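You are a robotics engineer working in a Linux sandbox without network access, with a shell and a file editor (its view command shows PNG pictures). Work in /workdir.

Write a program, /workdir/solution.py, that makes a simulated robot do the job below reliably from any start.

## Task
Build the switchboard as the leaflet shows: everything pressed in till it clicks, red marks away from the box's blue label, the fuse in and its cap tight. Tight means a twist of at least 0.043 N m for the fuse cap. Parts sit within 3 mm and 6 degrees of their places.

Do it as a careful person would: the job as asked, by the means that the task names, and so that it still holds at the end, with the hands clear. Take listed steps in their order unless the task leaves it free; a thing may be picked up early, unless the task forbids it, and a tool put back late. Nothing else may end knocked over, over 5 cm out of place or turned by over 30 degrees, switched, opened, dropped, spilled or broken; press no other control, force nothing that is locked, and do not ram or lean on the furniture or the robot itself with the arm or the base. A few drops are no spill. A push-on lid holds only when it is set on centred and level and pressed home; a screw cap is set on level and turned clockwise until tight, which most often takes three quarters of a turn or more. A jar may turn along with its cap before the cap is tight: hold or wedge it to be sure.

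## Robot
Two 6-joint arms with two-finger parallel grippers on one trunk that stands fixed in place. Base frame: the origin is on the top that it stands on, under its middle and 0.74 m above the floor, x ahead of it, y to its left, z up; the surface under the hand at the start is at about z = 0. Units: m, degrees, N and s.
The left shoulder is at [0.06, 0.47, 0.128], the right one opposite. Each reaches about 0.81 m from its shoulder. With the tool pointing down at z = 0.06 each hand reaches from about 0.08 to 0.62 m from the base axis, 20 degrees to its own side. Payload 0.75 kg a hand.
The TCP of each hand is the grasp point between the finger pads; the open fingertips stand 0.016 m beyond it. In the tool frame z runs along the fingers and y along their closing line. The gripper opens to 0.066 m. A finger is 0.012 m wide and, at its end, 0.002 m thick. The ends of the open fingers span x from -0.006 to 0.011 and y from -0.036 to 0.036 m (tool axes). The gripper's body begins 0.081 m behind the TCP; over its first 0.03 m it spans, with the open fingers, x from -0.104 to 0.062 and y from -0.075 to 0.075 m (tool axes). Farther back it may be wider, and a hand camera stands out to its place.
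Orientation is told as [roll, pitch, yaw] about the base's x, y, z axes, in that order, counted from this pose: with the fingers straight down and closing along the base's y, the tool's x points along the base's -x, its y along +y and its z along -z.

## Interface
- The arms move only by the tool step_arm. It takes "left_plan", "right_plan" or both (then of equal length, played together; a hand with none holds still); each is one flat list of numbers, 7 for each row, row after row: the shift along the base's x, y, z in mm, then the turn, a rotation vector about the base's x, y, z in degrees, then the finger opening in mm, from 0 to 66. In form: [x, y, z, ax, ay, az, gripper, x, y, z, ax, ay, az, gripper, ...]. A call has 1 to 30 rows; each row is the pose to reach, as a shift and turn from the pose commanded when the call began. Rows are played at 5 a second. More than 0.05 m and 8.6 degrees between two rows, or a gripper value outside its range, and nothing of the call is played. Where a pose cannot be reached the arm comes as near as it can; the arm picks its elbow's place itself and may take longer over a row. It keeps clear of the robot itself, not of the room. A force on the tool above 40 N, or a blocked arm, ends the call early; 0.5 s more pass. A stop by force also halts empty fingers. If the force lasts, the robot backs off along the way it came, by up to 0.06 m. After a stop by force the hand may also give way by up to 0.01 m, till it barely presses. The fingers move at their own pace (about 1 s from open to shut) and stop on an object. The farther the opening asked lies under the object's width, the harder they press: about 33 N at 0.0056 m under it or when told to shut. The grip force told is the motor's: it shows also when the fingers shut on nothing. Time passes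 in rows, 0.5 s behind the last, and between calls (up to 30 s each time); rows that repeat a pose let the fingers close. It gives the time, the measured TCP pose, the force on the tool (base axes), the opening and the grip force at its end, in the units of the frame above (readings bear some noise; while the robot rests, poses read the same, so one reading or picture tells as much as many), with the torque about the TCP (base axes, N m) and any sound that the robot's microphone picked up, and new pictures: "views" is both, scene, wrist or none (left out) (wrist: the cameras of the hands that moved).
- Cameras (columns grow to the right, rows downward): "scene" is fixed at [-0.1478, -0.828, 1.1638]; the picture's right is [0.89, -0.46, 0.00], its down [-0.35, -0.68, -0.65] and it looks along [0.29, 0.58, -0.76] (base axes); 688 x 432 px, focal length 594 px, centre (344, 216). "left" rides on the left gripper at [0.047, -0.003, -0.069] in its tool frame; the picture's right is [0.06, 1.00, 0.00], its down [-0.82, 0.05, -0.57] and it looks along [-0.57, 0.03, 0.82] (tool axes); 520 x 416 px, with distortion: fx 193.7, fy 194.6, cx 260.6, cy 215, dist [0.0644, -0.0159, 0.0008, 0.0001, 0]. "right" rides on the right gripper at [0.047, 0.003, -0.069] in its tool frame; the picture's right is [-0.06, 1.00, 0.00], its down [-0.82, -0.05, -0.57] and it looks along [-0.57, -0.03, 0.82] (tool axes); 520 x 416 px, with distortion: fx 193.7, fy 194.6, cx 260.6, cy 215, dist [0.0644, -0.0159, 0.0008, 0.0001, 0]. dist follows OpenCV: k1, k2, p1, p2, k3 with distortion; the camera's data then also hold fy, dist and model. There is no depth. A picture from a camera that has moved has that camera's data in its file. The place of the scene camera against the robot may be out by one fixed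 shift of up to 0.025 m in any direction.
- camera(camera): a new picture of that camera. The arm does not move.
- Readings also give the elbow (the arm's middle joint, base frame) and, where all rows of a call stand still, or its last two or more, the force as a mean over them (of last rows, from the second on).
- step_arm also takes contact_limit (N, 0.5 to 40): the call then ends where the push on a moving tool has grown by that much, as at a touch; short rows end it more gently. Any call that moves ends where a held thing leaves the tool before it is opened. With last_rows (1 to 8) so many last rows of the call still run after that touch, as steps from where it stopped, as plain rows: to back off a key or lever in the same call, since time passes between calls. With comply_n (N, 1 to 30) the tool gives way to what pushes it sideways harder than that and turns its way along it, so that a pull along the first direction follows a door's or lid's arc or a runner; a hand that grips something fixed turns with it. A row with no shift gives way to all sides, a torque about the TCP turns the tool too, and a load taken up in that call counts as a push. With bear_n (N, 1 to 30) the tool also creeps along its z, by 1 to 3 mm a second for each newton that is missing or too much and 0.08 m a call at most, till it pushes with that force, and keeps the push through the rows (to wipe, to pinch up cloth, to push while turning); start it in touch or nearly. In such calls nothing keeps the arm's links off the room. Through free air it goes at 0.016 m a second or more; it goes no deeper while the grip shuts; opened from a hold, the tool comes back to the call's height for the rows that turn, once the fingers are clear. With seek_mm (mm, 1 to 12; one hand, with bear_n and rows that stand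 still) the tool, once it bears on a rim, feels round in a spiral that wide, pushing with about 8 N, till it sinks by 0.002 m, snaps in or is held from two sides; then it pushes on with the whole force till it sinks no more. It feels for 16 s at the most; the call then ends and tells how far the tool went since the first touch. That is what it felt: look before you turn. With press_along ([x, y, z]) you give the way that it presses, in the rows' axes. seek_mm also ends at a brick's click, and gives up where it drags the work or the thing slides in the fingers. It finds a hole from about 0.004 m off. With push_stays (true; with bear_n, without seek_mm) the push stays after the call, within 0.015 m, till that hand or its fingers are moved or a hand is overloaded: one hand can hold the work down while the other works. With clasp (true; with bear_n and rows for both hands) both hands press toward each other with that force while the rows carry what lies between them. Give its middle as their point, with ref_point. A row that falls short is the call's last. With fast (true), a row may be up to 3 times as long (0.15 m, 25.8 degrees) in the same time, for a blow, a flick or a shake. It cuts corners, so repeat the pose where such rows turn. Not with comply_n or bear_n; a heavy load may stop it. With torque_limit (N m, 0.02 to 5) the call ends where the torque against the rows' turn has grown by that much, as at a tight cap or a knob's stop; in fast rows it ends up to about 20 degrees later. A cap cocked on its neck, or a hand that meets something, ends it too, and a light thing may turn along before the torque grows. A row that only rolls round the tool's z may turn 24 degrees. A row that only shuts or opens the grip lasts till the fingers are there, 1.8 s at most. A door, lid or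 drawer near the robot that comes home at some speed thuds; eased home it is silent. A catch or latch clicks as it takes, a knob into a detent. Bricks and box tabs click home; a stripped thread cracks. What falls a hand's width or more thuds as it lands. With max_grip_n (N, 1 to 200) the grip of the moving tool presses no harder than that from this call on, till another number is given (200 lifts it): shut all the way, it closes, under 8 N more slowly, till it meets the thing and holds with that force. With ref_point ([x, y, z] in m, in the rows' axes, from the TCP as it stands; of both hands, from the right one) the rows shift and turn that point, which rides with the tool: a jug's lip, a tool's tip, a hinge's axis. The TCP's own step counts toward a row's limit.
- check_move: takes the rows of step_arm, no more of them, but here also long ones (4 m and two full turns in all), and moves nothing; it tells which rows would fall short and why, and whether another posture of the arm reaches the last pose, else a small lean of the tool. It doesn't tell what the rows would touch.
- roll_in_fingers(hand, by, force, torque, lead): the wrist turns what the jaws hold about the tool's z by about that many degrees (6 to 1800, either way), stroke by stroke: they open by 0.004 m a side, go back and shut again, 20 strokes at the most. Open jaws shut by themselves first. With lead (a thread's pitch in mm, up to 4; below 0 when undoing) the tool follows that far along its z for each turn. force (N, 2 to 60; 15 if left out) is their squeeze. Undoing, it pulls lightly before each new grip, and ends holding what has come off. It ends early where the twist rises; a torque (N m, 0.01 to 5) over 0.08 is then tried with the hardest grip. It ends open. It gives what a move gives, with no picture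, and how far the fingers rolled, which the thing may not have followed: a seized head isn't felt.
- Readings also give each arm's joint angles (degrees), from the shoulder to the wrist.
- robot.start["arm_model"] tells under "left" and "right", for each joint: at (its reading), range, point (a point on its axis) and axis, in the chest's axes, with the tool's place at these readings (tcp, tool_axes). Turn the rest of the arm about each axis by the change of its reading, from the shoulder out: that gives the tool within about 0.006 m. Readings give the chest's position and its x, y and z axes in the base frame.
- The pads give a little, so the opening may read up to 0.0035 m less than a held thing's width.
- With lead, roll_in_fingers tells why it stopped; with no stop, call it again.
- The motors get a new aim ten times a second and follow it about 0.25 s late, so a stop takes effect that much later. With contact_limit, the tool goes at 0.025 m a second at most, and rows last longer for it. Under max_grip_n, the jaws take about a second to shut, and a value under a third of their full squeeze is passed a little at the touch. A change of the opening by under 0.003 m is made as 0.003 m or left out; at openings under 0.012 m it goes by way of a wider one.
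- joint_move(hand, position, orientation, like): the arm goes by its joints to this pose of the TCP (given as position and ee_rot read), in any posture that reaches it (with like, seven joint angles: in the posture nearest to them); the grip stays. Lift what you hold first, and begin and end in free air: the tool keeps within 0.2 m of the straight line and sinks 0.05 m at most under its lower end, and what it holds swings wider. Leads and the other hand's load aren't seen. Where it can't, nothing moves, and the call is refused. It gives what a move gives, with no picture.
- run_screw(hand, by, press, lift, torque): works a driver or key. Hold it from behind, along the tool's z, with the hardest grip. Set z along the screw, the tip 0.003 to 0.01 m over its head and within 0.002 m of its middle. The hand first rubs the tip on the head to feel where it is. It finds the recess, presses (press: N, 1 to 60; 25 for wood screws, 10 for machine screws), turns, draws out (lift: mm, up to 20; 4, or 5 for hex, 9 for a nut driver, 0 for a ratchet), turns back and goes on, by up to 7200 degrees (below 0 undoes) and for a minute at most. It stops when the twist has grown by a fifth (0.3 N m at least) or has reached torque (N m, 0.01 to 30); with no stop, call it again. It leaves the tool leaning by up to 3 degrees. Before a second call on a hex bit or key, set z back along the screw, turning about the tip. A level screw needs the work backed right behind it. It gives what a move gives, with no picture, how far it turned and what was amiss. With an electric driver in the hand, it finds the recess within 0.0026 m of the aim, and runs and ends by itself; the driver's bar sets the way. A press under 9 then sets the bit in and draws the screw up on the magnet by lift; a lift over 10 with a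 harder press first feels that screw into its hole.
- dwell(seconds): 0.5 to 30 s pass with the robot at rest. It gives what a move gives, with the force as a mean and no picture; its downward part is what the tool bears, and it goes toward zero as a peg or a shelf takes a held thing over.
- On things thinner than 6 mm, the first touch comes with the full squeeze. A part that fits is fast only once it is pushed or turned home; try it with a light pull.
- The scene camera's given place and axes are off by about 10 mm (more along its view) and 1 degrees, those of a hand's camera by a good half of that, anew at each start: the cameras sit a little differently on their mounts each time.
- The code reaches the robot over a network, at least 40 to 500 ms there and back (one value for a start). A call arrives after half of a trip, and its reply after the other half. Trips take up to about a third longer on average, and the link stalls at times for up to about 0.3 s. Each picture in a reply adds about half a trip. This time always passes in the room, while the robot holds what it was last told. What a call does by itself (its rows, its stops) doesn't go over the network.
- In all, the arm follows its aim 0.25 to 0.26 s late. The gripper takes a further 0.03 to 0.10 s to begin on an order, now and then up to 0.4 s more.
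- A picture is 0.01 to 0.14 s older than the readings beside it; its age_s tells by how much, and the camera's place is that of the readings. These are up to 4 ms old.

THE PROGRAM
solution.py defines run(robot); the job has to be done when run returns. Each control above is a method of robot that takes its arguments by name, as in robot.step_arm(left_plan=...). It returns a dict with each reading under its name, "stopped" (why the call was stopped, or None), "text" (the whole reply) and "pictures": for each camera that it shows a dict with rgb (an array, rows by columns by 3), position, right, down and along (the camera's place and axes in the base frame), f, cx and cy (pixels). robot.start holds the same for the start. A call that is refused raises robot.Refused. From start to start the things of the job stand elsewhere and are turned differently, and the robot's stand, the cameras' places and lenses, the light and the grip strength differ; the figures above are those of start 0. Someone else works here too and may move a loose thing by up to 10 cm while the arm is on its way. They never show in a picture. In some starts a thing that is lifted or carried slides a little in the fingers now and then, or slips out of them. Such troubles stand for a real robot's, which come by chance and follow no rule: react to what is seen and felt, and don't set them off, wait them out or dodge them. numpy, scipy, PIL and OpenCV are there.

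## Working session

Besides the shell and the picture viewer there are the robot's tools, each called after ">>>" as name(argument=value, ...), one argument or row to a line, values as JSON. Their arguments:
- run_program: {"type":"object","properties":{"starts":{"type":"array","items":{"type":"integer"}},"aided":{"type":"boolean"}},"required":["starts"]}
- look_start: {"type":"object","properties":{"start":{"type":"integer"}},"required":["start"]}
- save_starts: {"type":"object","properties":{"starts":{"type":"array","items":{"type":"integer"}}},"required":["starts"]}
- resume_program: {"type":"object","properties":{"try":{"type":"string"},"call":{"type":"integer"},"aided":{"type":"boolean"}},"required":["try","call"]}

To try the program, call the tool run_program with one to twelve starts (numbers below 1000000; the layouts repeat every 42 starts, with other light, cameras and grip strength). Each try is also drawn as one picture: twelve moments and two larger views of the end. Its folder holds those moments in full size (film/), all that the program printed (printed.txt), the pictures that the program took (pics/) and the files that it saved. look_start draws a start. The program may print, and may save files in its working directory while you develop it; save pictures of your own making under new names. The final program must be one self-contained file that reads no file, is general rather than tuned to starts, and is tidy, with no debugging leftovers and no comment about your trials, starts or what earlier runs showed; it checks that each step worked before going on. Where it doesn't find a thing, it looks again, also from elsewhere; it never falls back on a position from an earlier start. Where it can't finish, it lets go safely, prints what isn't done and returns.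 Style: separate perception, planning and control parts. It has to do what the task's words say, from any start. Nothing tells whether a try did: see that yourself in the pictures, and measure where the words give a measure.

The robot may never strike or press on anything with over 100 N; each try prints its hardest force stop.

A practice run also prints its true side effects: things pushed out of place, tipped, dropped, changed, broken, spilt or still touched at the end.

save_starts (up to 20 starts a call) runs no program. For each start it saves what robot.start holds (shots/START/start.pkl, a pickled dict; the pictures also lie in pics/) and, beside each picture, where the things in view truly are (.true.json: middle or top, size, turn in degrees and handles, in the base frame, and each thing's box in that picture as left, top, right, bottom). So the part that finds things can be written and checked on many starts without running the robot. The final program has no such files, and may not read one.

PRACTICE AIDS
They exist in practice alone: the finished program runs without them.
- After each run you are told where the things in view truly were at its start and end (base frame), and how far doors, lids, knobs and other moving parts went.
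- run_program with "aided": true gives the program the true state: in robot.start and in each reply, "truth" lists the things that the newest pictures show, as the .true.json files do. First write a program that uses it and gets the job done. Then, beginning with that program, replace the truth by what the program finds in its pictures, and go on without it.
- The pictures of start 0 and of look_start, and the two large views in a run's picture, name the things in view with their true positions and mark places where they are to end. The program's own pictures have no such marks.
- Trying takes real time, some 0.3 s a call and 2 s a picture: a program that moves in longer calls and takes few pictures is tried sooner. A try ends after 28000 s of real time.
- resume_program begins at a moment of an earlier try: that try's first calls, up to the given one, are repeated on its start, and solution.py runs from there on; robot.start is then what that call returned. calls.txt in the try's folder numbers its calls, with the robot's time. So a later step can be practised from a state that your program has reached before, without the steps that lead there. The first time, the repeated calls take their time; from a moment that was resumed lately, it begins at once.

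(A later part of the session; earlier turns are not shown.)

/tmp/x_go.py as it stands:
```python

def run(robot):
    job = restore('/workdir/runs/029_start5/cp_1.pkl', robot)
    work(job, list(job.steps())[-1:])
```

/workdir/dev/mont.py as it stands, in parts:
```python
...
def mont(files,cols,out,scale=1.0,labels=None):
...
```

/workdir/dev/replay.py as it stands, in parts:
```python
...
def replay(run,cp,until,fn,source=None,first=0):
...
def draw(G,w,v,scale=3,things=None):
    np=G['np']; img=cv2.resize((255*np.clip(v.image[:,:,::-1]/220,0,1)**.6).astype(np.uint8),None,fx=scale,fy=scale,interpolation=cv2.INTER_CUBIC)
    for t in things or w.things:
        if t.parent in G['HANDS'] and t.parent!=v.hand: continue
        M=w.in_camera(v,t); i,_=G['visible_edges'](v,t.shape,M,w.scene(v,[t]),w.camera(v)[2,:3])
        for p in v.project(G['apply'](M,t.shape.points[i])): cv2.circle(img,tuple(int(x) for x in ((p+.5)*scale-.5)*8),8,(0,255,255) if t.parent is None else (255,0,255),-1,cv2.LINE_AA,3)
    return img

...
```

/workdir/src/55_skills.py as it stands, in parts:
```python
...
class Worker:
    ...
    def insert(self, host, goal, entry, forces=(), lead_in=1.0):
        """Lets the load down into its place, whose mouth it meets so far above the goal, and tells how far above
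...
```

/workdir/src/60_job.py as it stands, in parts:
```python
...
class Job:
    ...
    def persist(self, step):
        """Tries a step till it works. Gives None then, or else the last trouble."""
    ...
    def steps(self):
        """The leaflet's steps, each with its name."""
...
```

View /workdir/runs/034_start175/film.png

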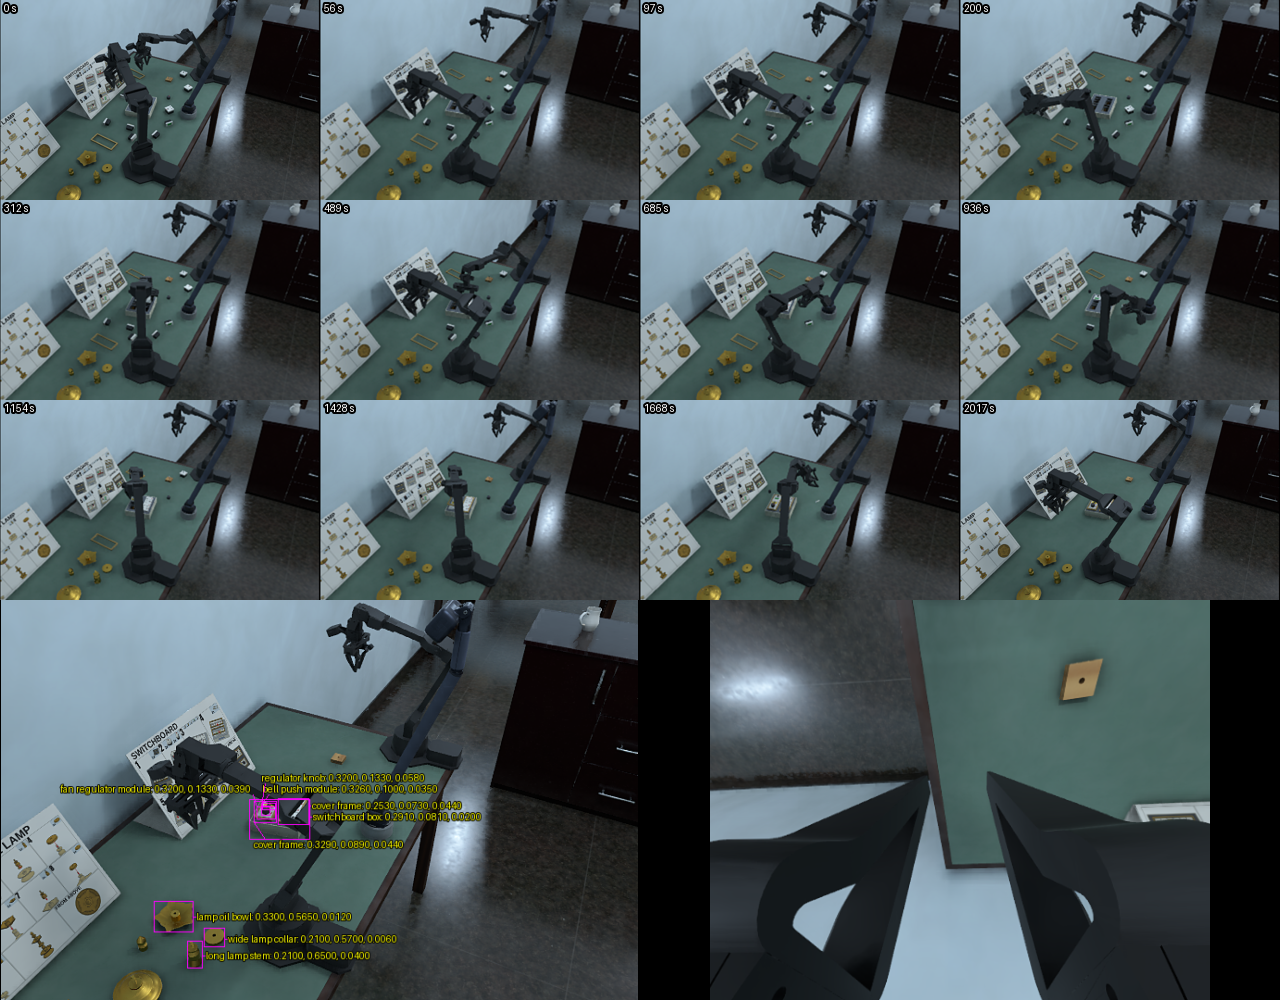

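```bash
cd /workdir; cat dev/mont.py | head -30; ls runs/034_start175/pics | tail -5; ls runs/034_start166/pics | grep png | sed -n 176,192p; grep -n "^\[9[0-9][0-9] " runs/034_start175/notes.txt | cut -c1-200 | head -70
```

```text
import cv2,numpy as np,sys
def mont(files,cols,out,scale=1.0,labels=None):
    ims=[cv2.imread(f) if isinstance(f,str) else f for f in files]
    ims=[cv2.resize(i,None,fx=scale,fy=scale,interpolation=cv2.INTER_AREA if scale<1 else cv2.INTER_CUBIC) for i in ims]
    h=max(i.shape[0] for i in ims);w=max(i.shape[1] for i in ims)
    rows=(len(ims)+cols-1)//cols
    M=np.zeros((rows*h,cols*w,3),np.uint8)
    for k,i in enumerate(ims):
        if labels: 
            i=i.copy(); cv2.putText(i,str(labels[k]),(4,16),0,0.5,(0,255,255),1)
        M[k//cols*h:k//cols*h+i.shape[0],k%cols*w:k%cols*w+i.shape[1]]=i
    cv2.imwrite(out,M)
952_right.png
963_right.json
963_right.png
998_right.json
998_right.png
871_right.png
874_right.png
878_right.png
890_right.png
892_right.png
894_right.png
898_right.png
901_right.png
903_right.png
905_right.png
907_right.png
912_right.png
925_right.png
931_left.png
945_left.png
961_left.png
978_left.png
375:[903 p197]   insert [0. 0. 0.] [ 0.6  -0.04 -2.48 -0.2   0.16 -0.27]
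376:[904 p198]    SLID fuse 0.69 0.99 [ 8.1   0.87  1.37  0.98 -7.49  0.07]
377:[904 p198]   inserted [ 0.28  1.82 -3.43 -7.44  3.15 -0.6 ]
378:[911 p198]    borne 18.04 [0.1 1.  8.8]
379:[912 p198]   insert [0.   2.16 0.  ] [ 4.75  1.88 18.23  0.33 -0.55 -0.06]
380:[917 p198]    borne 17.85 [1.6 0.3 7.4]
381:[918 p198]   insert [-0.   -2.16 -0.  ] [-1.86  0.69 18.01  0.34 -0.15  0.06]
382:[923 p198]    borne 17.94 [1.1 1.2 7.9]
383:[924 p198]   insert [2.88 0.   0.  ] [ 0.82 -1.15 18.08  0.27 -0.02 -0.02]
384:[937 p198]   insert [-2.88 -0.   -0.  ] [ 0.24  3.48  2.18  0.19 -0.   -0.05]
385:[938 p199]    SLID fuse 0.23 0.74 [ 1.46  0.67 -3.    0.7   5.47  0.13]
386:[938 p199]   inserted [ 2.28  7.89  6.34  5.09 -0.61  0.16]
387:[941 p200]   align [-0.52 -1.47  2.43 -1.38  0.79 -0.09] [ 0.09 -0.57  1.12 -1.34  0.81  0.18] True
388:[943 p201]    measure fuse False score 0.05 len 74 in 0.44 shown 0.82 d [ 0.07 -0.07 -0.19  0.22  0.63  0.01]
389:[943 p201]   align [ 0.41  0.41  1.04 -0.02  0.03  0.1 ] [ 0.2   0.12  0.12  0.01 -0.    0.06] False
390:[945 p201]    borne 22.93 [-0.4  0.3  7. ]
391:[946 p201]   insert [0. 0. 0.] [ 0.33  0.39 23.01  0.35 -0.19 -0.28]
392:[947 p201] TROUBLE the fuse did not go into its place
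393:[954 p201]    borne 2.46 [-0.2 -2.  11.3]
394:[957 p201] TROUBLE no way was found to move the fuse
395:[957 p201]   SEARCH [116.41 -84.43   0.  ] [[371.0, 555.0, 11.0], [500.0, 166.0, 22.0], [145.0, 39.0, 12.0], [61.0, 8.0, 12.0], [556.0, -37.0, 15.0], [504.0, 10.0, 22.0], [552.0, 316.0, 12.0], [46
396:[958 p201]    check [131.55 -80.21 155.78] left hand would fall short: row 24, 25, 26, 27, 28, 29, 30 (row 24: the arm would meet the other arm; short by 0.021 m and 2.0 degrees; no clear postu
397:[964 p202]   adopt? fuse True [113. -94.   3.] score 0.87 in 0.92 around 0.96 shown 1.00 0
398:[965 p202]   plan fuse 27.81 [('r', 0, 45, 5.8), ('r', 1, 44, 12.0)] 22 2
399:[972 p203]   take fuse 16 True [ 0.04  0.71 -0.11 -0.37  0.13  0.  ]
400:[974 p204]   take fuse 0 True [ 0.06  0.9  -0.15 -0.03  0.21 -0.  ]
401:[978 p204]   grip [ 0.19  1.51 -0.21] opening 4.90 6
402:[980 p205]   held [-0.55 -0.03  0.13 -0.13  1.92 -0.13]
403:[980 p205]   plan fuse 10.98 [('r', 1, 43, 11.0)] 1 1
404:[986 p207]   align [0.28 0.41 1.   0.49 0.17 0.02] [-0.53 -0.    0.15  0.24  0.14  0.11] True
405:[995 p207]   insert [0. 0. 0.] [0.19 0.08 1.42 0.35 0.26 0.28]
406:[996 p208]   inserted [-0.01  0.39  0.88  0.29  0.32  0.24]
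407:[999 p209]   SEATED fuse [-0.11 -0.04  0.31  0.06 -0.17  0.  ]
408:[999 p209] CHECKPOINT 1 call 999
409:[999 p209]   plan fuse cap 6.38 [('r', 0, 7, 0.0), ('r', 1, 7, 0.4)] 2 2
```

```bash
cd /workdir; ls runs/034_start175/pics | grep png | sort -n | tail -4; python - <<'E'
import sys; sys.path.insert(0,'dev')
from mont import mont
import glob,re
fs=sorted(glob.glob('runs/034_start175/pics/*.png'),key=lambda f:int(f.split('/')[-1].split('_')[0]))
g=sorted(glob.glob('runs/034_start166/pics/*.png'),key=lambda f:int(f.split('/')[-1].split('_')[0]))
print([f.split('/')[-1] for f in g[-16:]])
sel=[fs[-1]]+g[-11:-6]
mont(sel,3,'dev/m0.png',1.0,[f.split('/')[-1] for f in sel])
E
```

```text
1238_left.png
1245_left.png
1252_left.png
1256_left.png
['894_right.png', '898_right.png', '901_right.png', '903_right.png', '905_right.png', '907_right.png', '912_right.png', '925_right.png', '931_left.png', '945_left.png', '961_left.png', '978_left.png', '995_left.png', '1011_left.png', '1013_left.png', '1032_left.png']
```

View /workdir/dev/m0.png

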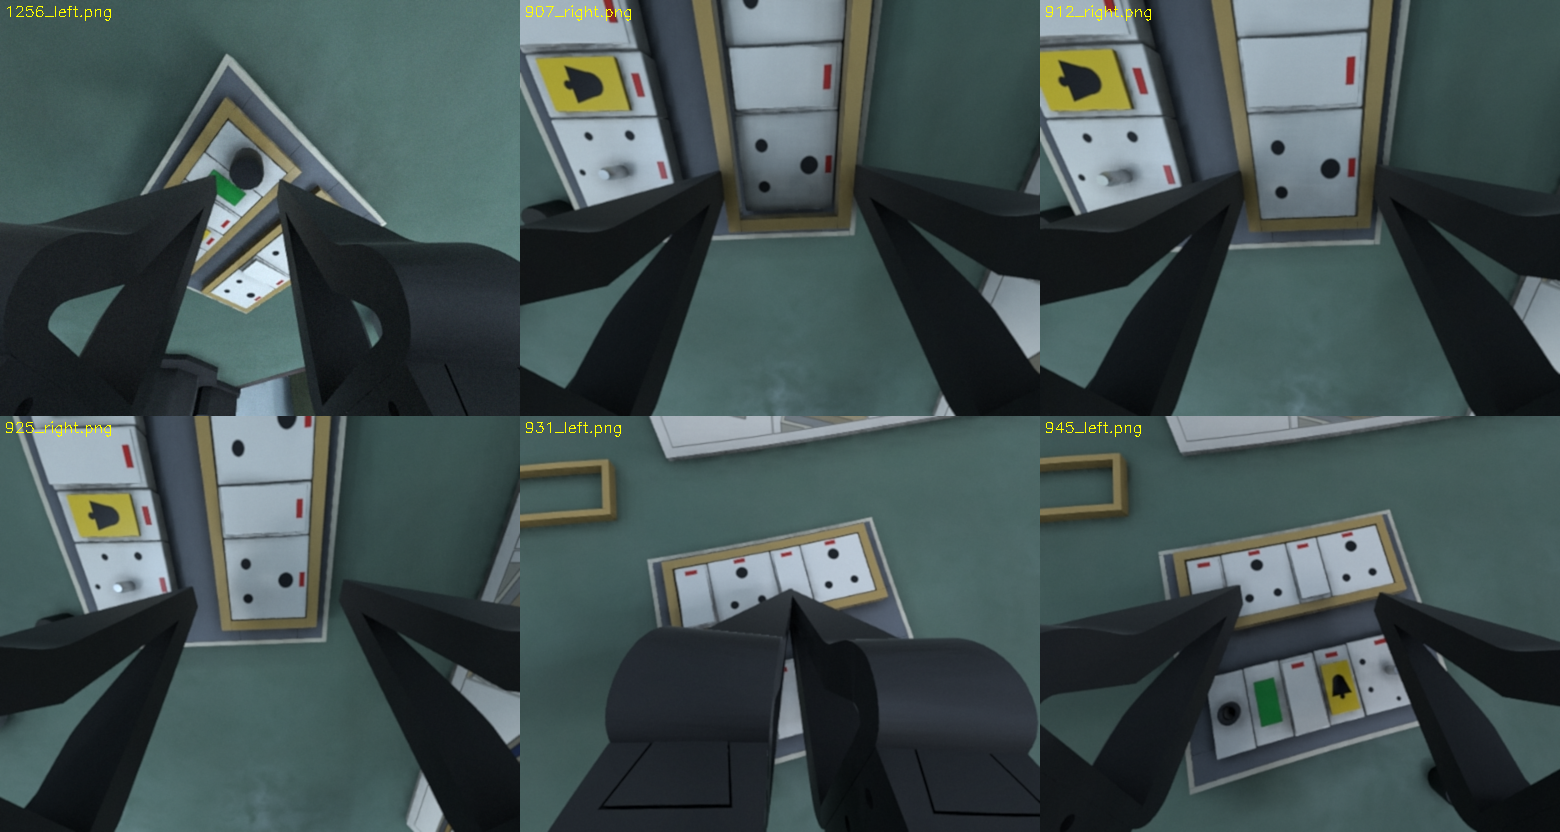

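```bash
cd /workdir; awk -F'[][ ]' '$2>=735 && $2<=1075' runs/034_start201/notes.txt | grep -v "route\|check \|bear " | cut -c1-175 | head -120
```

```text
[735 p163]     heard heard: snap
[739 p164]   pushed regulator True True [-0.02  0.03 -0.24  0.04  0.   -0.05]
[739 p164]   SEATED 8 regulator True [-0.02  0.03 -0.24  0.04  0.   -0.05]
[739 p164] CHECKPOINT 5 call 739
[740 p164]   plan frame 9.65 [('r', 0, 0, 0.1), ('r', 1, 0, 0.0)] 2 2
[745 p165]   take frame 16 True [ 0.   -0.05  0.12  0.02  0.07 -0.05]
[747 p166]   take frame 0 True [-0.   -0.01  0.14  0.08  0.12 -0.06]
[749 p166]   grip [ 1.11  0.14 -0.19] opening 57.50 58.60
[751 p167]    SLID frame 0.22 0.81 [ 3.06 -1.42  0.49 -3.74 -8.51  0.  ]
[751 p167]   held [ 4.18 -1.44  0.42 -3.79 -8.55 -0.02]
[751 p167]   plan frame 2.92 [('r', 1, 9, 2.9)] 1 1
[756 p168]    SLID frame 0.01 0.79 [  2.42   0.81  -0.38   2.03 -13.87   0.44]
[756 p168]   plan frame 5.28 [('r', 1, 22, 5.3)] 1 1
[760 p170]    SLID frame 0.72 0.99 [-3.88  0.2  -2.47 -0.05  0.06  0.01]
[760 p170]   align [-5.53 -0.44  1.95 -0.11 -0.29  0.13] [-4.36 -0.24  1.09 -0.03 -0.07 -0.04] True
[762 p171]    SLID frame 0.60 0.97 [-4.06  0.07 -2.44 -0.32 -0.13 -0.17]
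[762 p171]   align [-4.37 -0.28  0.81 -0.23 -0.02  0.07] [-4.66 -0.    0.72 -0.36  0.11  0.04] True
[764 p172]    SLID frame 0.36 0.87 [-4.85 -0.35 -0.46  0.21  0.07  0.1 ]
[764 p172]   align [-5.25  1.89 -3.26 -0.3  -0.05  0.35] [-4.81  0.46 -1.29 -0.3  -0.12 -0.02] True
[766 p173]   align [-0.67  0.36 -1.69 -0.06  0.04  0.31] [-0.04  0.12 -0.04  0.09 -0.06  0.02] True
[769 p173]    borne 10.75 [-1.  -1.7  7.1]
[773 p173]   insert [0. 0. 0.] [-0.26 -0.37 10.55 -0.24 -0.04  0.16]
[781 p173]    borne 9.94 [-1.6 -1.9  8.2]
[785 p173]   insert [0.   1.56 0.  ] [ 0.39 -0.39  9.04 -0.16 -0.13  0.42]
[790 p173]    borne 9.10 [ 0.2 -1.6  9.2]
[794 p173]   insert [-0.   -1.56 -0.  ] [ 1.34  0.35  9.33 -0.23 -0.22 -0.02]
[801 p173]    borne 9.25 [-1.  -1.5  9.4]
[805 p173]   insert [2.08 0.   0.  ] [-1.16  0.01  8.94  0.06 -0.02  0.1 ]
[810 p173]    borne 8.87 [-1.1 -1.7  8.7]
[814 p173]   insert [-2.08 -0.   -0.  ] [ 2.32  0.26  8.97 -0.06 -0.04  0.14]
[817 p174]    measure frame False score 0.26 len 608 in 0.64 shown 0.62 d [ 0.07  0.08 -0.47 -0.05  0.03  0.03]
[817 p174]   align [ 0.69  0.64 -0.14  0.24 -0.08 -0.13] [-0.38 -0.19 -0.    0.   -0.01 -0.04] False
[822 p174]    borne 8.94 [-1.5 -0.6  8. ]
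[826 p174]   insert [0. 0. 0.] [ 0.64  0.09  9.13 -0.24 -0.14  0.14]
[827 p174] TROUBLE the frame did not go into its place
[829 p174]   plan frame 4.24 [('r', 2, 22, 4.2)] 15 1
[833 p175]    SLID frame 0.17 0.79 [13.64  0.34  5.78  0.58 -3.81  0.35]
[836 p175]   set down [ 0.86  0.78  1.95  0.07 -0.45 -0.17]
[839 p176]   plan frame 8.43 [('r', 0, 7, 1.1), ('r', 1, 7, 0.3)] 2 2
[843 p177]   take frame 16 True [-0.05 -0.31  0.08  0.1  -0.14 -0.08]
[845 p178]   take frame 0 True [-0.   -0.39  0.07  0.09 -0.15 -0.08]
[847 p178]   grip [-0.77  0.45  0.83] opening 57.50 58.60
[849 p179]   held [-0.75 -0.11  0.97 -0.13 -0.27  0.25]
[849 p179]   plan frame 0.36 [('r', 1, 7, 0.4)] 1 1
[852 p179]     heard heard: thud | stopped in row 8 (right hand): the held thing left the tool; the commanded pose is now the measured one
[852 p179] stop right heard: thud | stopped in row 8 (right hand): the held thing left the tool; the commanded pose is now the measured one
[852 p179] TROUBLE the frame slipped out of the fingers
[854 p179]   plan frame 14.00 [('l', 0, 0, 0.0), ('l', 2, 0, 0.0), ('r', 2, 0, 0.0), ('r', 1, 0, 0.0)] 3 4
[859 p180]   take frame 16 True [-0.02  0.03  0.    0.   -0.    0.  ]
[861 p181]   take frame 0 True [-0.02  0.05  0.02  0.   -0.01  0.  ]
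[865 p181]   grip [-0.36  0.2  -0.09] opening 57.50 58.60
[867 p182]   held [-0.16  0.07 -0.18  0.04 -0.14  0.01]
[869 p182]   plan frame 7.00 [('l', 2, 0, 0.0), ('r', 2, 0, 0.0), ('r', 1, 0, 0.0)] 2 3
[875 p183]   set down [-0.56  1.58  0.61  0.08  0.01 -0.05]
[878 p184]   plan frame 7.00 [('r', 0, 0, 0.0), ('r', 1, 0, 0.0)] 2 2
[886 p185]   take frame 16 True [-0.35  0.06  0.02  0.03  0.06 -0.08]
[888 p186]   take frame 0 True [-0.43  0.06  0.04  0.06  0.03 -0.12]
[892 p186]   grip [-0.11  0.53 -1.18] opening 57.50 58.60
[894 p187]   held [ 0.4  -0.03 -1.09  0.04 -0.15  0.12]
[894 p187]   plan frame 0.01 [('r', 1, 0, 0.0)] 1 1
[899 p189]   align [-0.19  0.13  0.2  -0.19  0.55  0.19] [0.19 0.04 0.36 0.01 0.03 0.02] True
[907 p189]    borne 1.29 [1.4 1.2 7.7]
[911 p189]   insert [0. 0. 0.] [ 0.12 -0.05  1.98  0.09  0.04  0.08]
[912 p190]   inserted [-0.04 -0.3   2.24  0.13  0.03  0.22]
[917 p190]     heard heard: snap
[921 p191]   SEATED frame 0 frame True [-0.01  0.01  0.19  0.08  0.05  0.22]
[921 p191] CHECKPOINT 4 call 921
[921 p191]   SEARCH [ 318.23 -170.85    0.  ] [[526.0, -30.0, 15.0], [252.0, -152.0, 13.0], [58.0, -10.0, 13.0], [277.0, -49.0, 14.0], [521.0, 52.0, 12.0], [132.0, -59.0, 12.0
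[924 p192]    measure knob False score 0.33 len 87 in 0.44 shown 1.00 d [-0.22 -0.63 -1.09  1.02 -0.49  0.14]
[924 p192]   adopt? frame True [ 319. -177.    2.] score 0.87 in 0.88 around 0.68 shown 1.00 0
[924 p192]   plan frame 8.83 [('r', 0, 14, 0.2), ('r', 1, 14, 1.6)] 2 2
[927 p193]    measure frame False score 0.43 len 799 in 0.86 shown 0.93 d [-0.16 -1.38  2.63 -0.01 -0.76 -0.15]
[927 p193]    measure knob False score 0.15 len 147 in 0.58 shown 1.00 d [-0.28 -0.54  0.33  0.48 -0.21  0.07]
[927 p193]   take frame 16 False [ 0.01  0.05  0.01  0.   -0.    0.01]
[927 p193] TROUBLE the frame is not clearly seen
[928 p193]   plan frame 9.05 [('r', 0, 7, 0.0), ('r', 1, 7, 0.8)] 2 4
[930 p194]    measure knob False score 0.05 len 218 in 0.60 shown 0.99 d [ 0.02 -0.04  0.65  0.02  0.    0.24]
[930 p194]   take frame 16 True [-0.22 -0.21 -0.04 -0.04  0.05  0.06]
[932 p195]    measure frame False score 0.44 len 585 in 0.75 shown 0.57 d [-0.03  0.01 -0.01  0.    0.02 -0.02]
[932 p195]    measure knob False score 0.12 len 246 in 0.61 shown 0.96 d [ 0.05  0.12  0.24 -0.11  0.06  0.04]
[932 p195]   take frame 0 False [-0.23 -0.2  -0.04 -0.04  0.04  0.05]
[934 p195]   grip [ 0.83  1.06 -0.95] opening 55.90 58.60
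[936 p196]    measure frame False score 0.37 len 642 in 0.69 shown 0.62 d [ 1.05 -0.67 -0.02 -0.06 -1.4  -0.57]
[936 p196]    measure knob False score 0.13 len 157 in 0.96 shown 0.91 d [ 0.38  0.2   0.32 -0.17  0.5  -0.07]
[936 p196]   held [ 0.83  0.   -0.95  0.    0.    0.  ]
[936 p196]   plan frame 0.98 [('r', 1, 7, 1.0)] 1 1
[940 p198]    SLID frame 0.53 0.89 [11.14 -1.74 -3.13 -0.2   0.69 -0.22]
[940 p198]    measure box False score 1.00 len 189 in 0.08 shown 0.10 d [ 0.26 -0.06  0.19 -0.   -0.09  0.04]
[940 p198]    measure socket False score 0.00 len 0 in 0.99 shown 0.21 d [0. 0. 0. 0. 0. 0.]
[940 p198]   align [-10.93  -2.02   8.77  -0.46   0.77   0.36] [-11.64  -1.58   5.04  -0.18   0.72   0.16] True
[942 p199]   align [-1.83  1.9  -2.75  0.29  0.15  0.01] [-0.41 -0.17  0.27 -0.07  0.2  -0.03] True
[944 p200]    SLID frame 0.53 0.90 [ 2.2   0.51  2.74 -1.06  2.71 -0.89]
[944 p200]    measure box False score 0.84 len 405 in 0.10 shown 0.08 d [ 0.09  0.27  0.33  0.1  -0.02 -0.01]
[944 p200]   align [-4.12 -0.31  0.99  1.32  2.86  0.91] [-2.88  0.28 -0.8   1.62  2.91  0.81] True
[946 p201]    SLID frame 0.35 0.83 [ 8.65 -0.9  -1.96  0.33 -2.19  1.1 ]
[946 p201]    measure box False score 0.89 len 238 in 0.07 shown 0.08 d [ 0.1   0.09  0.13  0.05 -0.02 -0.04]
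[946 p201]    measure socket False score 0.00 len 0 in 0.96 shown 0.35 d [-0.05  0.02  0.21 -0.08 -0.11  0.  ]
[946 p201]    measure pilot light False score 0.00 len 0 in 0.77 shown 0.22 d [0. 0. 0. 0. 0. 0.]
[946 p201]   align [-9.01 -0.32  0.91 -0.56 -2.1  -0.76] [-7.75  0.69  1.15 -0.35 -2.19 -1.44] True
[953 p201]    borne 8.01 [-0.3  0.5  8.6]
[957 p201]   insert [0. 0. 0.] [-0.22 -0.31  7.95 -0.08  0.04 -0.08]
[962 p201]    borne 7.69 [-3.  -3.8  9.7]
[966 p201]   insert [0.   1.56 0.  ] [ 0.05  1.36  7.92  0.12 -0.06 -0.19]
[973 p201]    borne 8.06 [0.2 0.1 7.3]
[977 p201]   insert [-0.   -1.56 -0.  ] [-0.65 -0.82  8.17  0.01  0.24 -0.19]
[985 p201]    borne 8.11 [-0.2  1.1  6.2]
[989 p201]   insert [2.08 0.   0.  ] [ 2.18  0.58  8.24  0.01  0.04 -0.06]
[995 p201]    borne 7.92 [0.1 1.7 6.8]
[999 p201]   insert [-2.08 -0.   -0.  ] [-2.06  0.07  8.39 -0.16  0.15 -0.07]
[1002 p202]    SLID frame 0.21 0.78 [ 5.9  -0.44  0.39  0.1   2.16  0.39]
[1002 p202]    measure box False score 0.63 len 386 in 0.04 shown 0.07 d [-0.01  0.01 -0.02  0.01  0.01 -0.26]
[1002 p202]    measure socket False score 0.00 len 0 in 0.95 shown 0.27 d [0. 0. 0. 0. 0. 0.]
[1002 p202]   align [-6.07  0.35  3.54 -0.26  1.88 -0.18] [-6.23  0.77  2.36 -0.21  1.83 -0.33] True
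[1004 p203]    measure box False score 1.00 len 94 in 0.03 shown 0.07 d [ 0.14  0.05  0.19  0.02 -0.02 -0.  ]
[1004 p203]   align [ 0.1  -0.79  2.14 -0.35  0.45  0.07] [ 0.14 -0.03  0.23  0.06  0.26  0.13] True
[1008 p203]    borne 8.14 [0.8 2.1 8.5]
[1012 p203]   insert [0. 0. 0.] [ 0.05  1.12  8.33  0.17 -0.04 -0.01]
[1013 p203] TROUBLE the frame did not go into its place
[1015 p203]   plan frame 3.99 [('r', 2, 4, 4.0)] 15 1
[1019 p204]    measure frame False score 0.29 len 605 in 0.86 shown 0.48 d [ 0.05 -0.02  0.37 -0.03  0.04 -0.1 ]
```

```bash
cd /workdir; python - <<'E'
import sys; sys.path.insert(0,'dev')
from mont import mont
import glob,re
g=sorted(glob.glob('runs/034_start201/pics/*.png'),key=lambda f:int(f.split('/')[-1].split('_')[0]))
print(len(g), g[:4])
g=[f for f in g if not f.split('/')[-1].startswith('000')]
sel=[g[k-1] for k in (166,167,168,170,172,173,174,193,195,196,199,203)]
mont(sel,4,'dev/m0.png',0.85,[f.split('/')[-1] for f in sel])
E
```

```text
330 ['runs/034_start201/pics/000_scene.png', 'runs/034_start201/pics/000_left.png', 'runs/034_start201/pics/000_right.png', 'runs/034_start201/pics/002_left.png']
```

View /workdir/dev/m0.png

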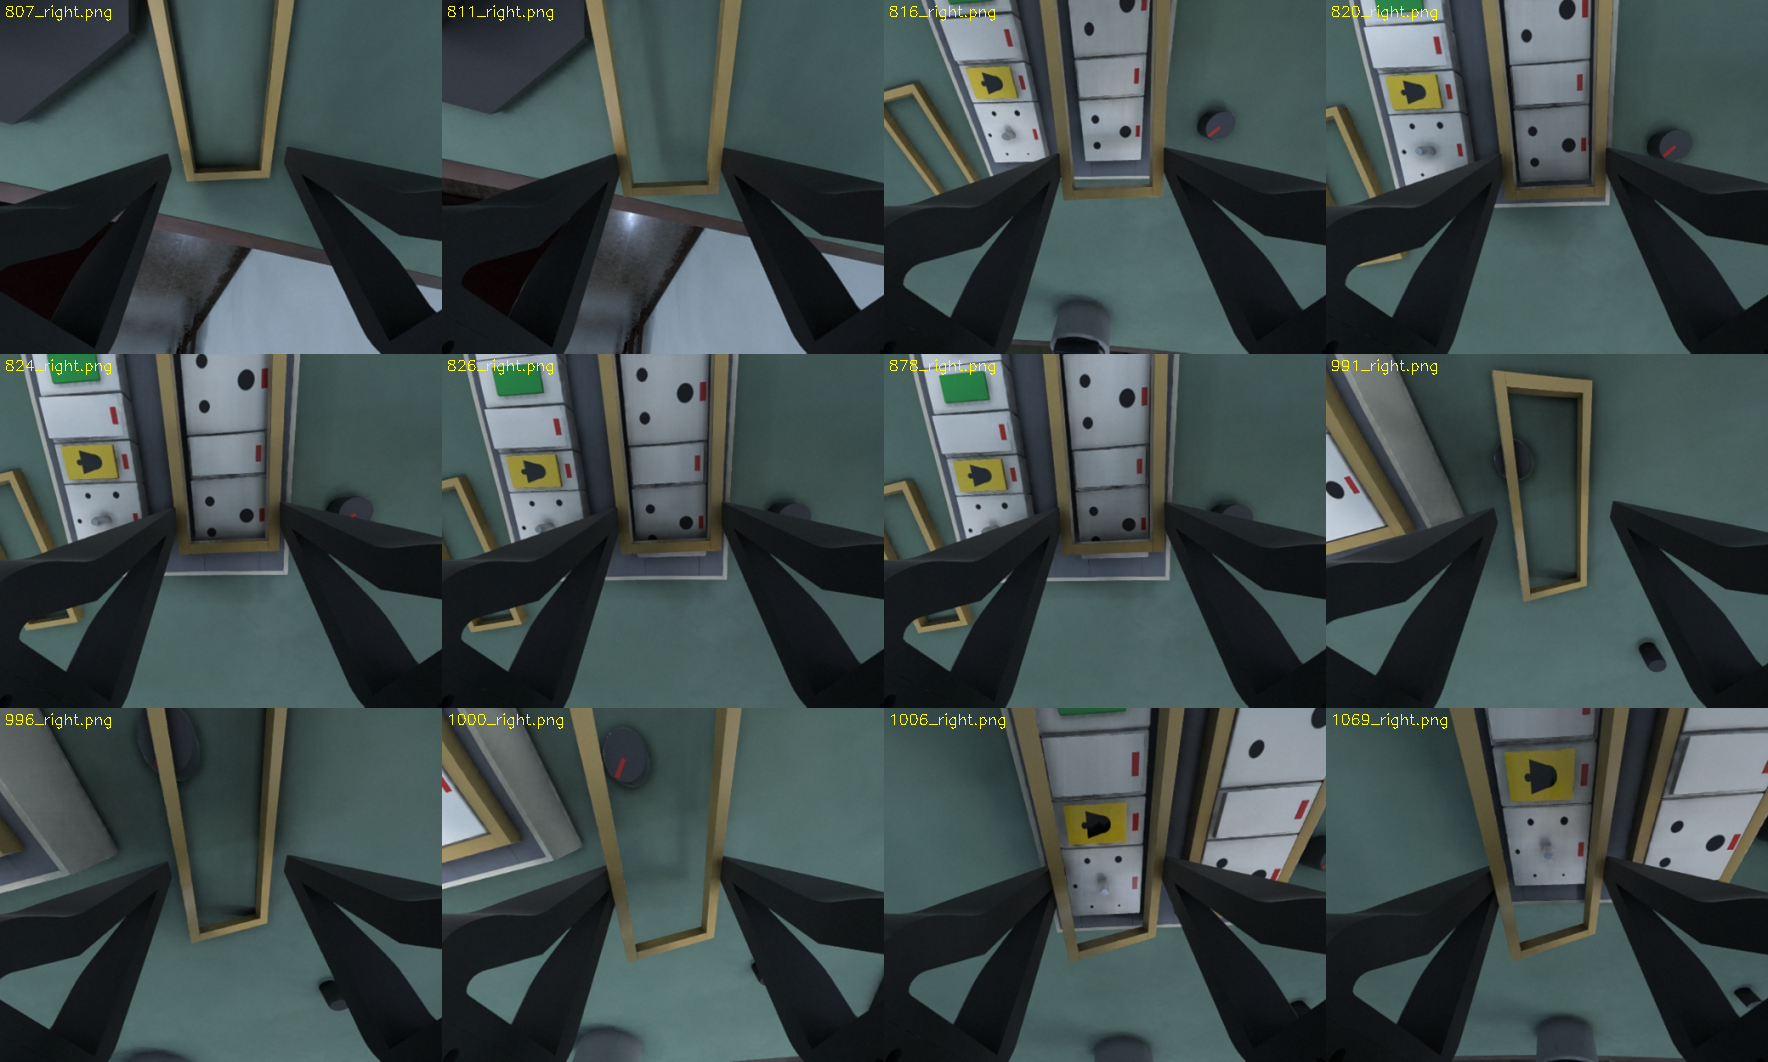

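```bash
cd /workdir; cat dev/replay.py dev/ld.py dev/t33.py; cat dev/devtail.py | head -80; cat dev/go.sh; cat dev/x_go.py
```

```text
"""replay(run, cp, until, fn): re-runs a try's own program on its logged replies."""
import os; os.environ['OMP_NUM_THREADS']=os.environ['OPENBLAS_NUM_THREADS']='1'
import pickle,cv2,sys
class Stop(BaseException): pass
def replay(run,cp,until,fn,source=None,first=0):
    G={'__name__':'rp'}; exec(source or open(f'/workdir/runs/{run}/solution.py').read(),G)
    G['note']=lambda *a: print(f"[{G['DEV'].n}]",*[f'{x:.2f}' if isinstance(x,float) else x for x in a]) if G.get('SAY') else 0
    _v=G['Arm'].view
    def view(s): G['LAST']=_v(s); return G['LAST']
    G['Arm'].view=view
    L=pickle.load(open(f'/workdir/runs/{run}/log.pkl','rb'))
    def full(r):
        r=dict(r)
        if r.get('pictures'): r['pictures']={k:{**v,'rgb':cv2.imdecode(v['rgb'],1)} for k,v in r['pictures'].items()}
        return r
    class R:
        start=full(L[0][2]); Refused=RuntimeError
        def __getattr__(s,name):
            def call(**kw):
                if G['DEV'].n>=until: raise Stop
                G['DEV'].n+=1; return full(L[G['DEV'].n-first][2])
            return call
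    job=G['restore'](f'/workdir/runs/{cp}.pkl' if '/' in cp else f'/workdir/runs/{run}/cp_{cp}.pkl',R()) if cp else G['Job'](R())
    try: fn(job,G)
    except Stop: pass
    return job,G
def draw(G,w,v,scale=3,things=None):
    np=G['np']; img=cv2.resize((255*np.clip(v.image[:,:,::-1]/220,0,1)**.6).astype(np.uint8),None,fx=scale,fy=scale,interpolation=cv2.INTER_CUBIC)
    for t in things or w.things:
        if t.parent in G['HANDS'] and t.parent!=v.hand: continue
        M=w.in_camera(v,t); i,_=G['visible_edges'](v,t.shape,M,w.scene(v,[t]),w.camera(v)[2,:3])
        for p in v.project(G['apply'](M,t.shape.points[i])): cv2.circle(img,tuple(int(x) for x in ((p+.5)*scale-.5)*8),8,(0,255,255) if t.parent is None else (255,0,255),-1,cv2.LINE_AA,3)
    return img

def last_view(G,job):
    return G['LAST']
"""load(cp): a checkpoint with the present sources."""
import os; os.environ['OMP_NUM_THREADS']=os.environ['OPENBLAS_NUM_THREADS']='1'
import build
exec(build.source())
def note(*a): print(*[f'{x:.2f}' if isinstance(x,(float,np.floating)) else x for x in a])
def load(cp): return restore(f'/workdir/runs/{cp}.pkl',None)
from replay import *
ims=[]
def grab(G,job,name,scale=5):
    v=G['LAST']; w=job.world; np=G['np']
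    t=[t for t in w.things if t.kind==name][0]
    x,y=(v.project(G['apply'](w.in_camera(v,t),t.shape.middle))*scale).astype(int)
    ims.append(np.pad(draw(G,w,v,scale,[t]),((200,200),(200,200),(0,0)))[y:y+400,x:x+400])
for cp,until,name in (('3',845,'knob'),('3',851,'knob'),('3',866,'knob'),('2',869,'fuse')):
    def fn(job,G):
        job.worker.troubles=G['Trouble'],
        try: job.persist(list(job.steps())[-int(cp)][1])
        except G['Trouble'] as e: print(e)
    job,G=replay('033_start88',cp,until,fn); grab(G,job,name)
cv2.imwrite('m1.png',G['np'].hstack(ims))
# ---------------- development only ----------------
import pickle, time as _time, os as _os, traceback as _tb
np.set_printoptions(suppress=True, linewidth=200, precision=2)
cv2.setNumThreads(1)
_LOG = []
_T0 = _time.process_time()
def note(*a):
    with open('notes.txt', 'a') as f: print(f'[{DEV.n} p{DEV.pics}]', *[f'{x:.2f}' if isinstance(x, (float, np.floating)) else x for x in a], file=f)
def extra(r):
    return ' | '.join(l for l in r['text'].split('\n') if not l.startswith(('left_', 'right_', 'chest', 'time_s', 'left joints', 'right joints')))[:400]
class DEV:
    n = 0; pics = 0; truth = []
class Tap:
    def __init__(s, robot):
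        s._r = robot; s.start = robot.start; s.Refused = robot.Refused; DEV.truth = robot.start.get('truth', [])
        _LOG.append(('start', {}, s._slim(robot.start)))
    def _slim(s, r):
        r = dict(r)
        if r.get('pictures'): r['pictures'] = {k: {**v, 'rgb': cv2.imencode('.png', np.ascontiguousarray(v['rgb']), [cv2.IMWRITE_PNG_COMPRESSION, 1])[1]} for k, v in r['pictures'].items()}
        return r
    def __getattr__(s, name):
        def call(**kw):
            r = getattr(s._r, name)(**kw); DEV.n += 1; DEV.pics += len(r.get('pictures') or {})
            if 'truth' in r and r.get('pictures'): DEV.truth = r['truth']
            _LOG.append((name, kw, s._slim(r))); return r
        return call
import sys as _sys, types as _types
def mm(T): return untwist(T)/[1,1,1,DEG,DEG,DEG]
def _register():
    m = _types.ModuleType('solmod'); _sys.modules['solmod'] = m
    for k, v in list(globals().items()):
        if isinstance(v, type) and v.__module__ in (__name__, 'solmod', 'builtins') and k[0].isupper():
            try: v.__module__ = 'solmod'; setattr(m, k, v)
            except TypeError: pass
class _P(pickle.Pickler):
    def persistent_id(s, o): return 'robot' if isinstance(o, Tap) else 'view' if isinstance(o, View) else None
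def checkpoint(name, state):
    state.worker.troubles, keep = None, state.worker.troubles
    try: _checkpoint(name, state)
    finally: state.worker.troubles = keep
def _checkpoint(name, state):
    _register(); note('CHECKPOINT', name, 'call', DEV.n)
    with open(f'cp_{name}.pkl', 'wb') as f: _P(f).dump((DEV.n, state))
def restore(path, robot):
    _register()
    class U(pickle.Unpickler):
        def persistent_load(s, p): return robot if p == 'robot' else None
    DEV.n, state = U(open(path, 'rb')).load(); return state
_run = run
def run(robot):
    try: _run(Tap(robot))
    except Exception: note('CRASH', _tb.format_exc()); print(_tb.format_exc()[-900:])
    finally:
        note('cpu', _time.process_time() - _T0); pickle.dump(_LOG, open('log.pkl', 'wb'))
VERBOSE = False
#!/bin/bash
# go.sh RUN LEFT [cpname]: builds a program that goes on from a checkpoint, and tells the call
cd /workdir; cp=${3:-$2}; sed "s#CP#$1/cp_$cp#; s#LEFT#$2#" dev/x_go.py > /tmp/x_go.py; python dev/build.py /tmp/x_go.py; grep "CHECKPOINT $cp " runs/$1/notes.txt

def run(robot):
    job = restore('/workdir/runs/CP.pkl', robot)
    job.worker.troubles = Trouble, robot.Refused, np.linalg.LinAlgError
    job.earlier_clicks = job.worker.clicks()
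    for arm in job.worker.arms.values(): arm.adrift = getattr(arm, 'adrift', False)
    job.work(list(job.steps())[-LEFT:])
```

```bash
cd /workdir/dev; cat > t35.py <<'E'
from replay import *
ims=[]
for until in (756,760,762,764):
    def fn(job,G):
        job.worker.troubles=G['Trouble'],
        try: job.persist(list(job.steps())[-5][1])
        except G['Trouble'] as e: print(e)
    job,G=replay('034_start201','5',until,fn)
    v=G['LAST']; w=job.world; t=job.worker.load
    print(until,G['mm'](t.pose), G['np'].sqrt(G['np'].diag(w.covariance[G['np'].ix_(t.cells,t.cells)])))
    ims.append(draw(G,w,v,3,[t])[0:800,520:1100])
cv2.imwrite('m1.png',G['np'].hstack(ims))
E
python t35.py
```

```text
756 [ 47.7    0.09  39.54 174.23  -0.36  34.56] [0.22 0.14 0.25 0.03 0.01 0.  ]
760 [ 43.96   0.35  37.01 173.95  -0.4   34.29] [0.19 0.14 0.25 0.01 0.01 0.  ]
762 [ 39.82   0.49  34.67 173.57  -0.57  34.41] [0.19 0.13 0.24 0.01 0.   0.  ]
764 [ 34.85   0.08  34.07 173.31  -0.64  34.18] [0.23 0.13 0.24 0.02 0.   0.  ]
```

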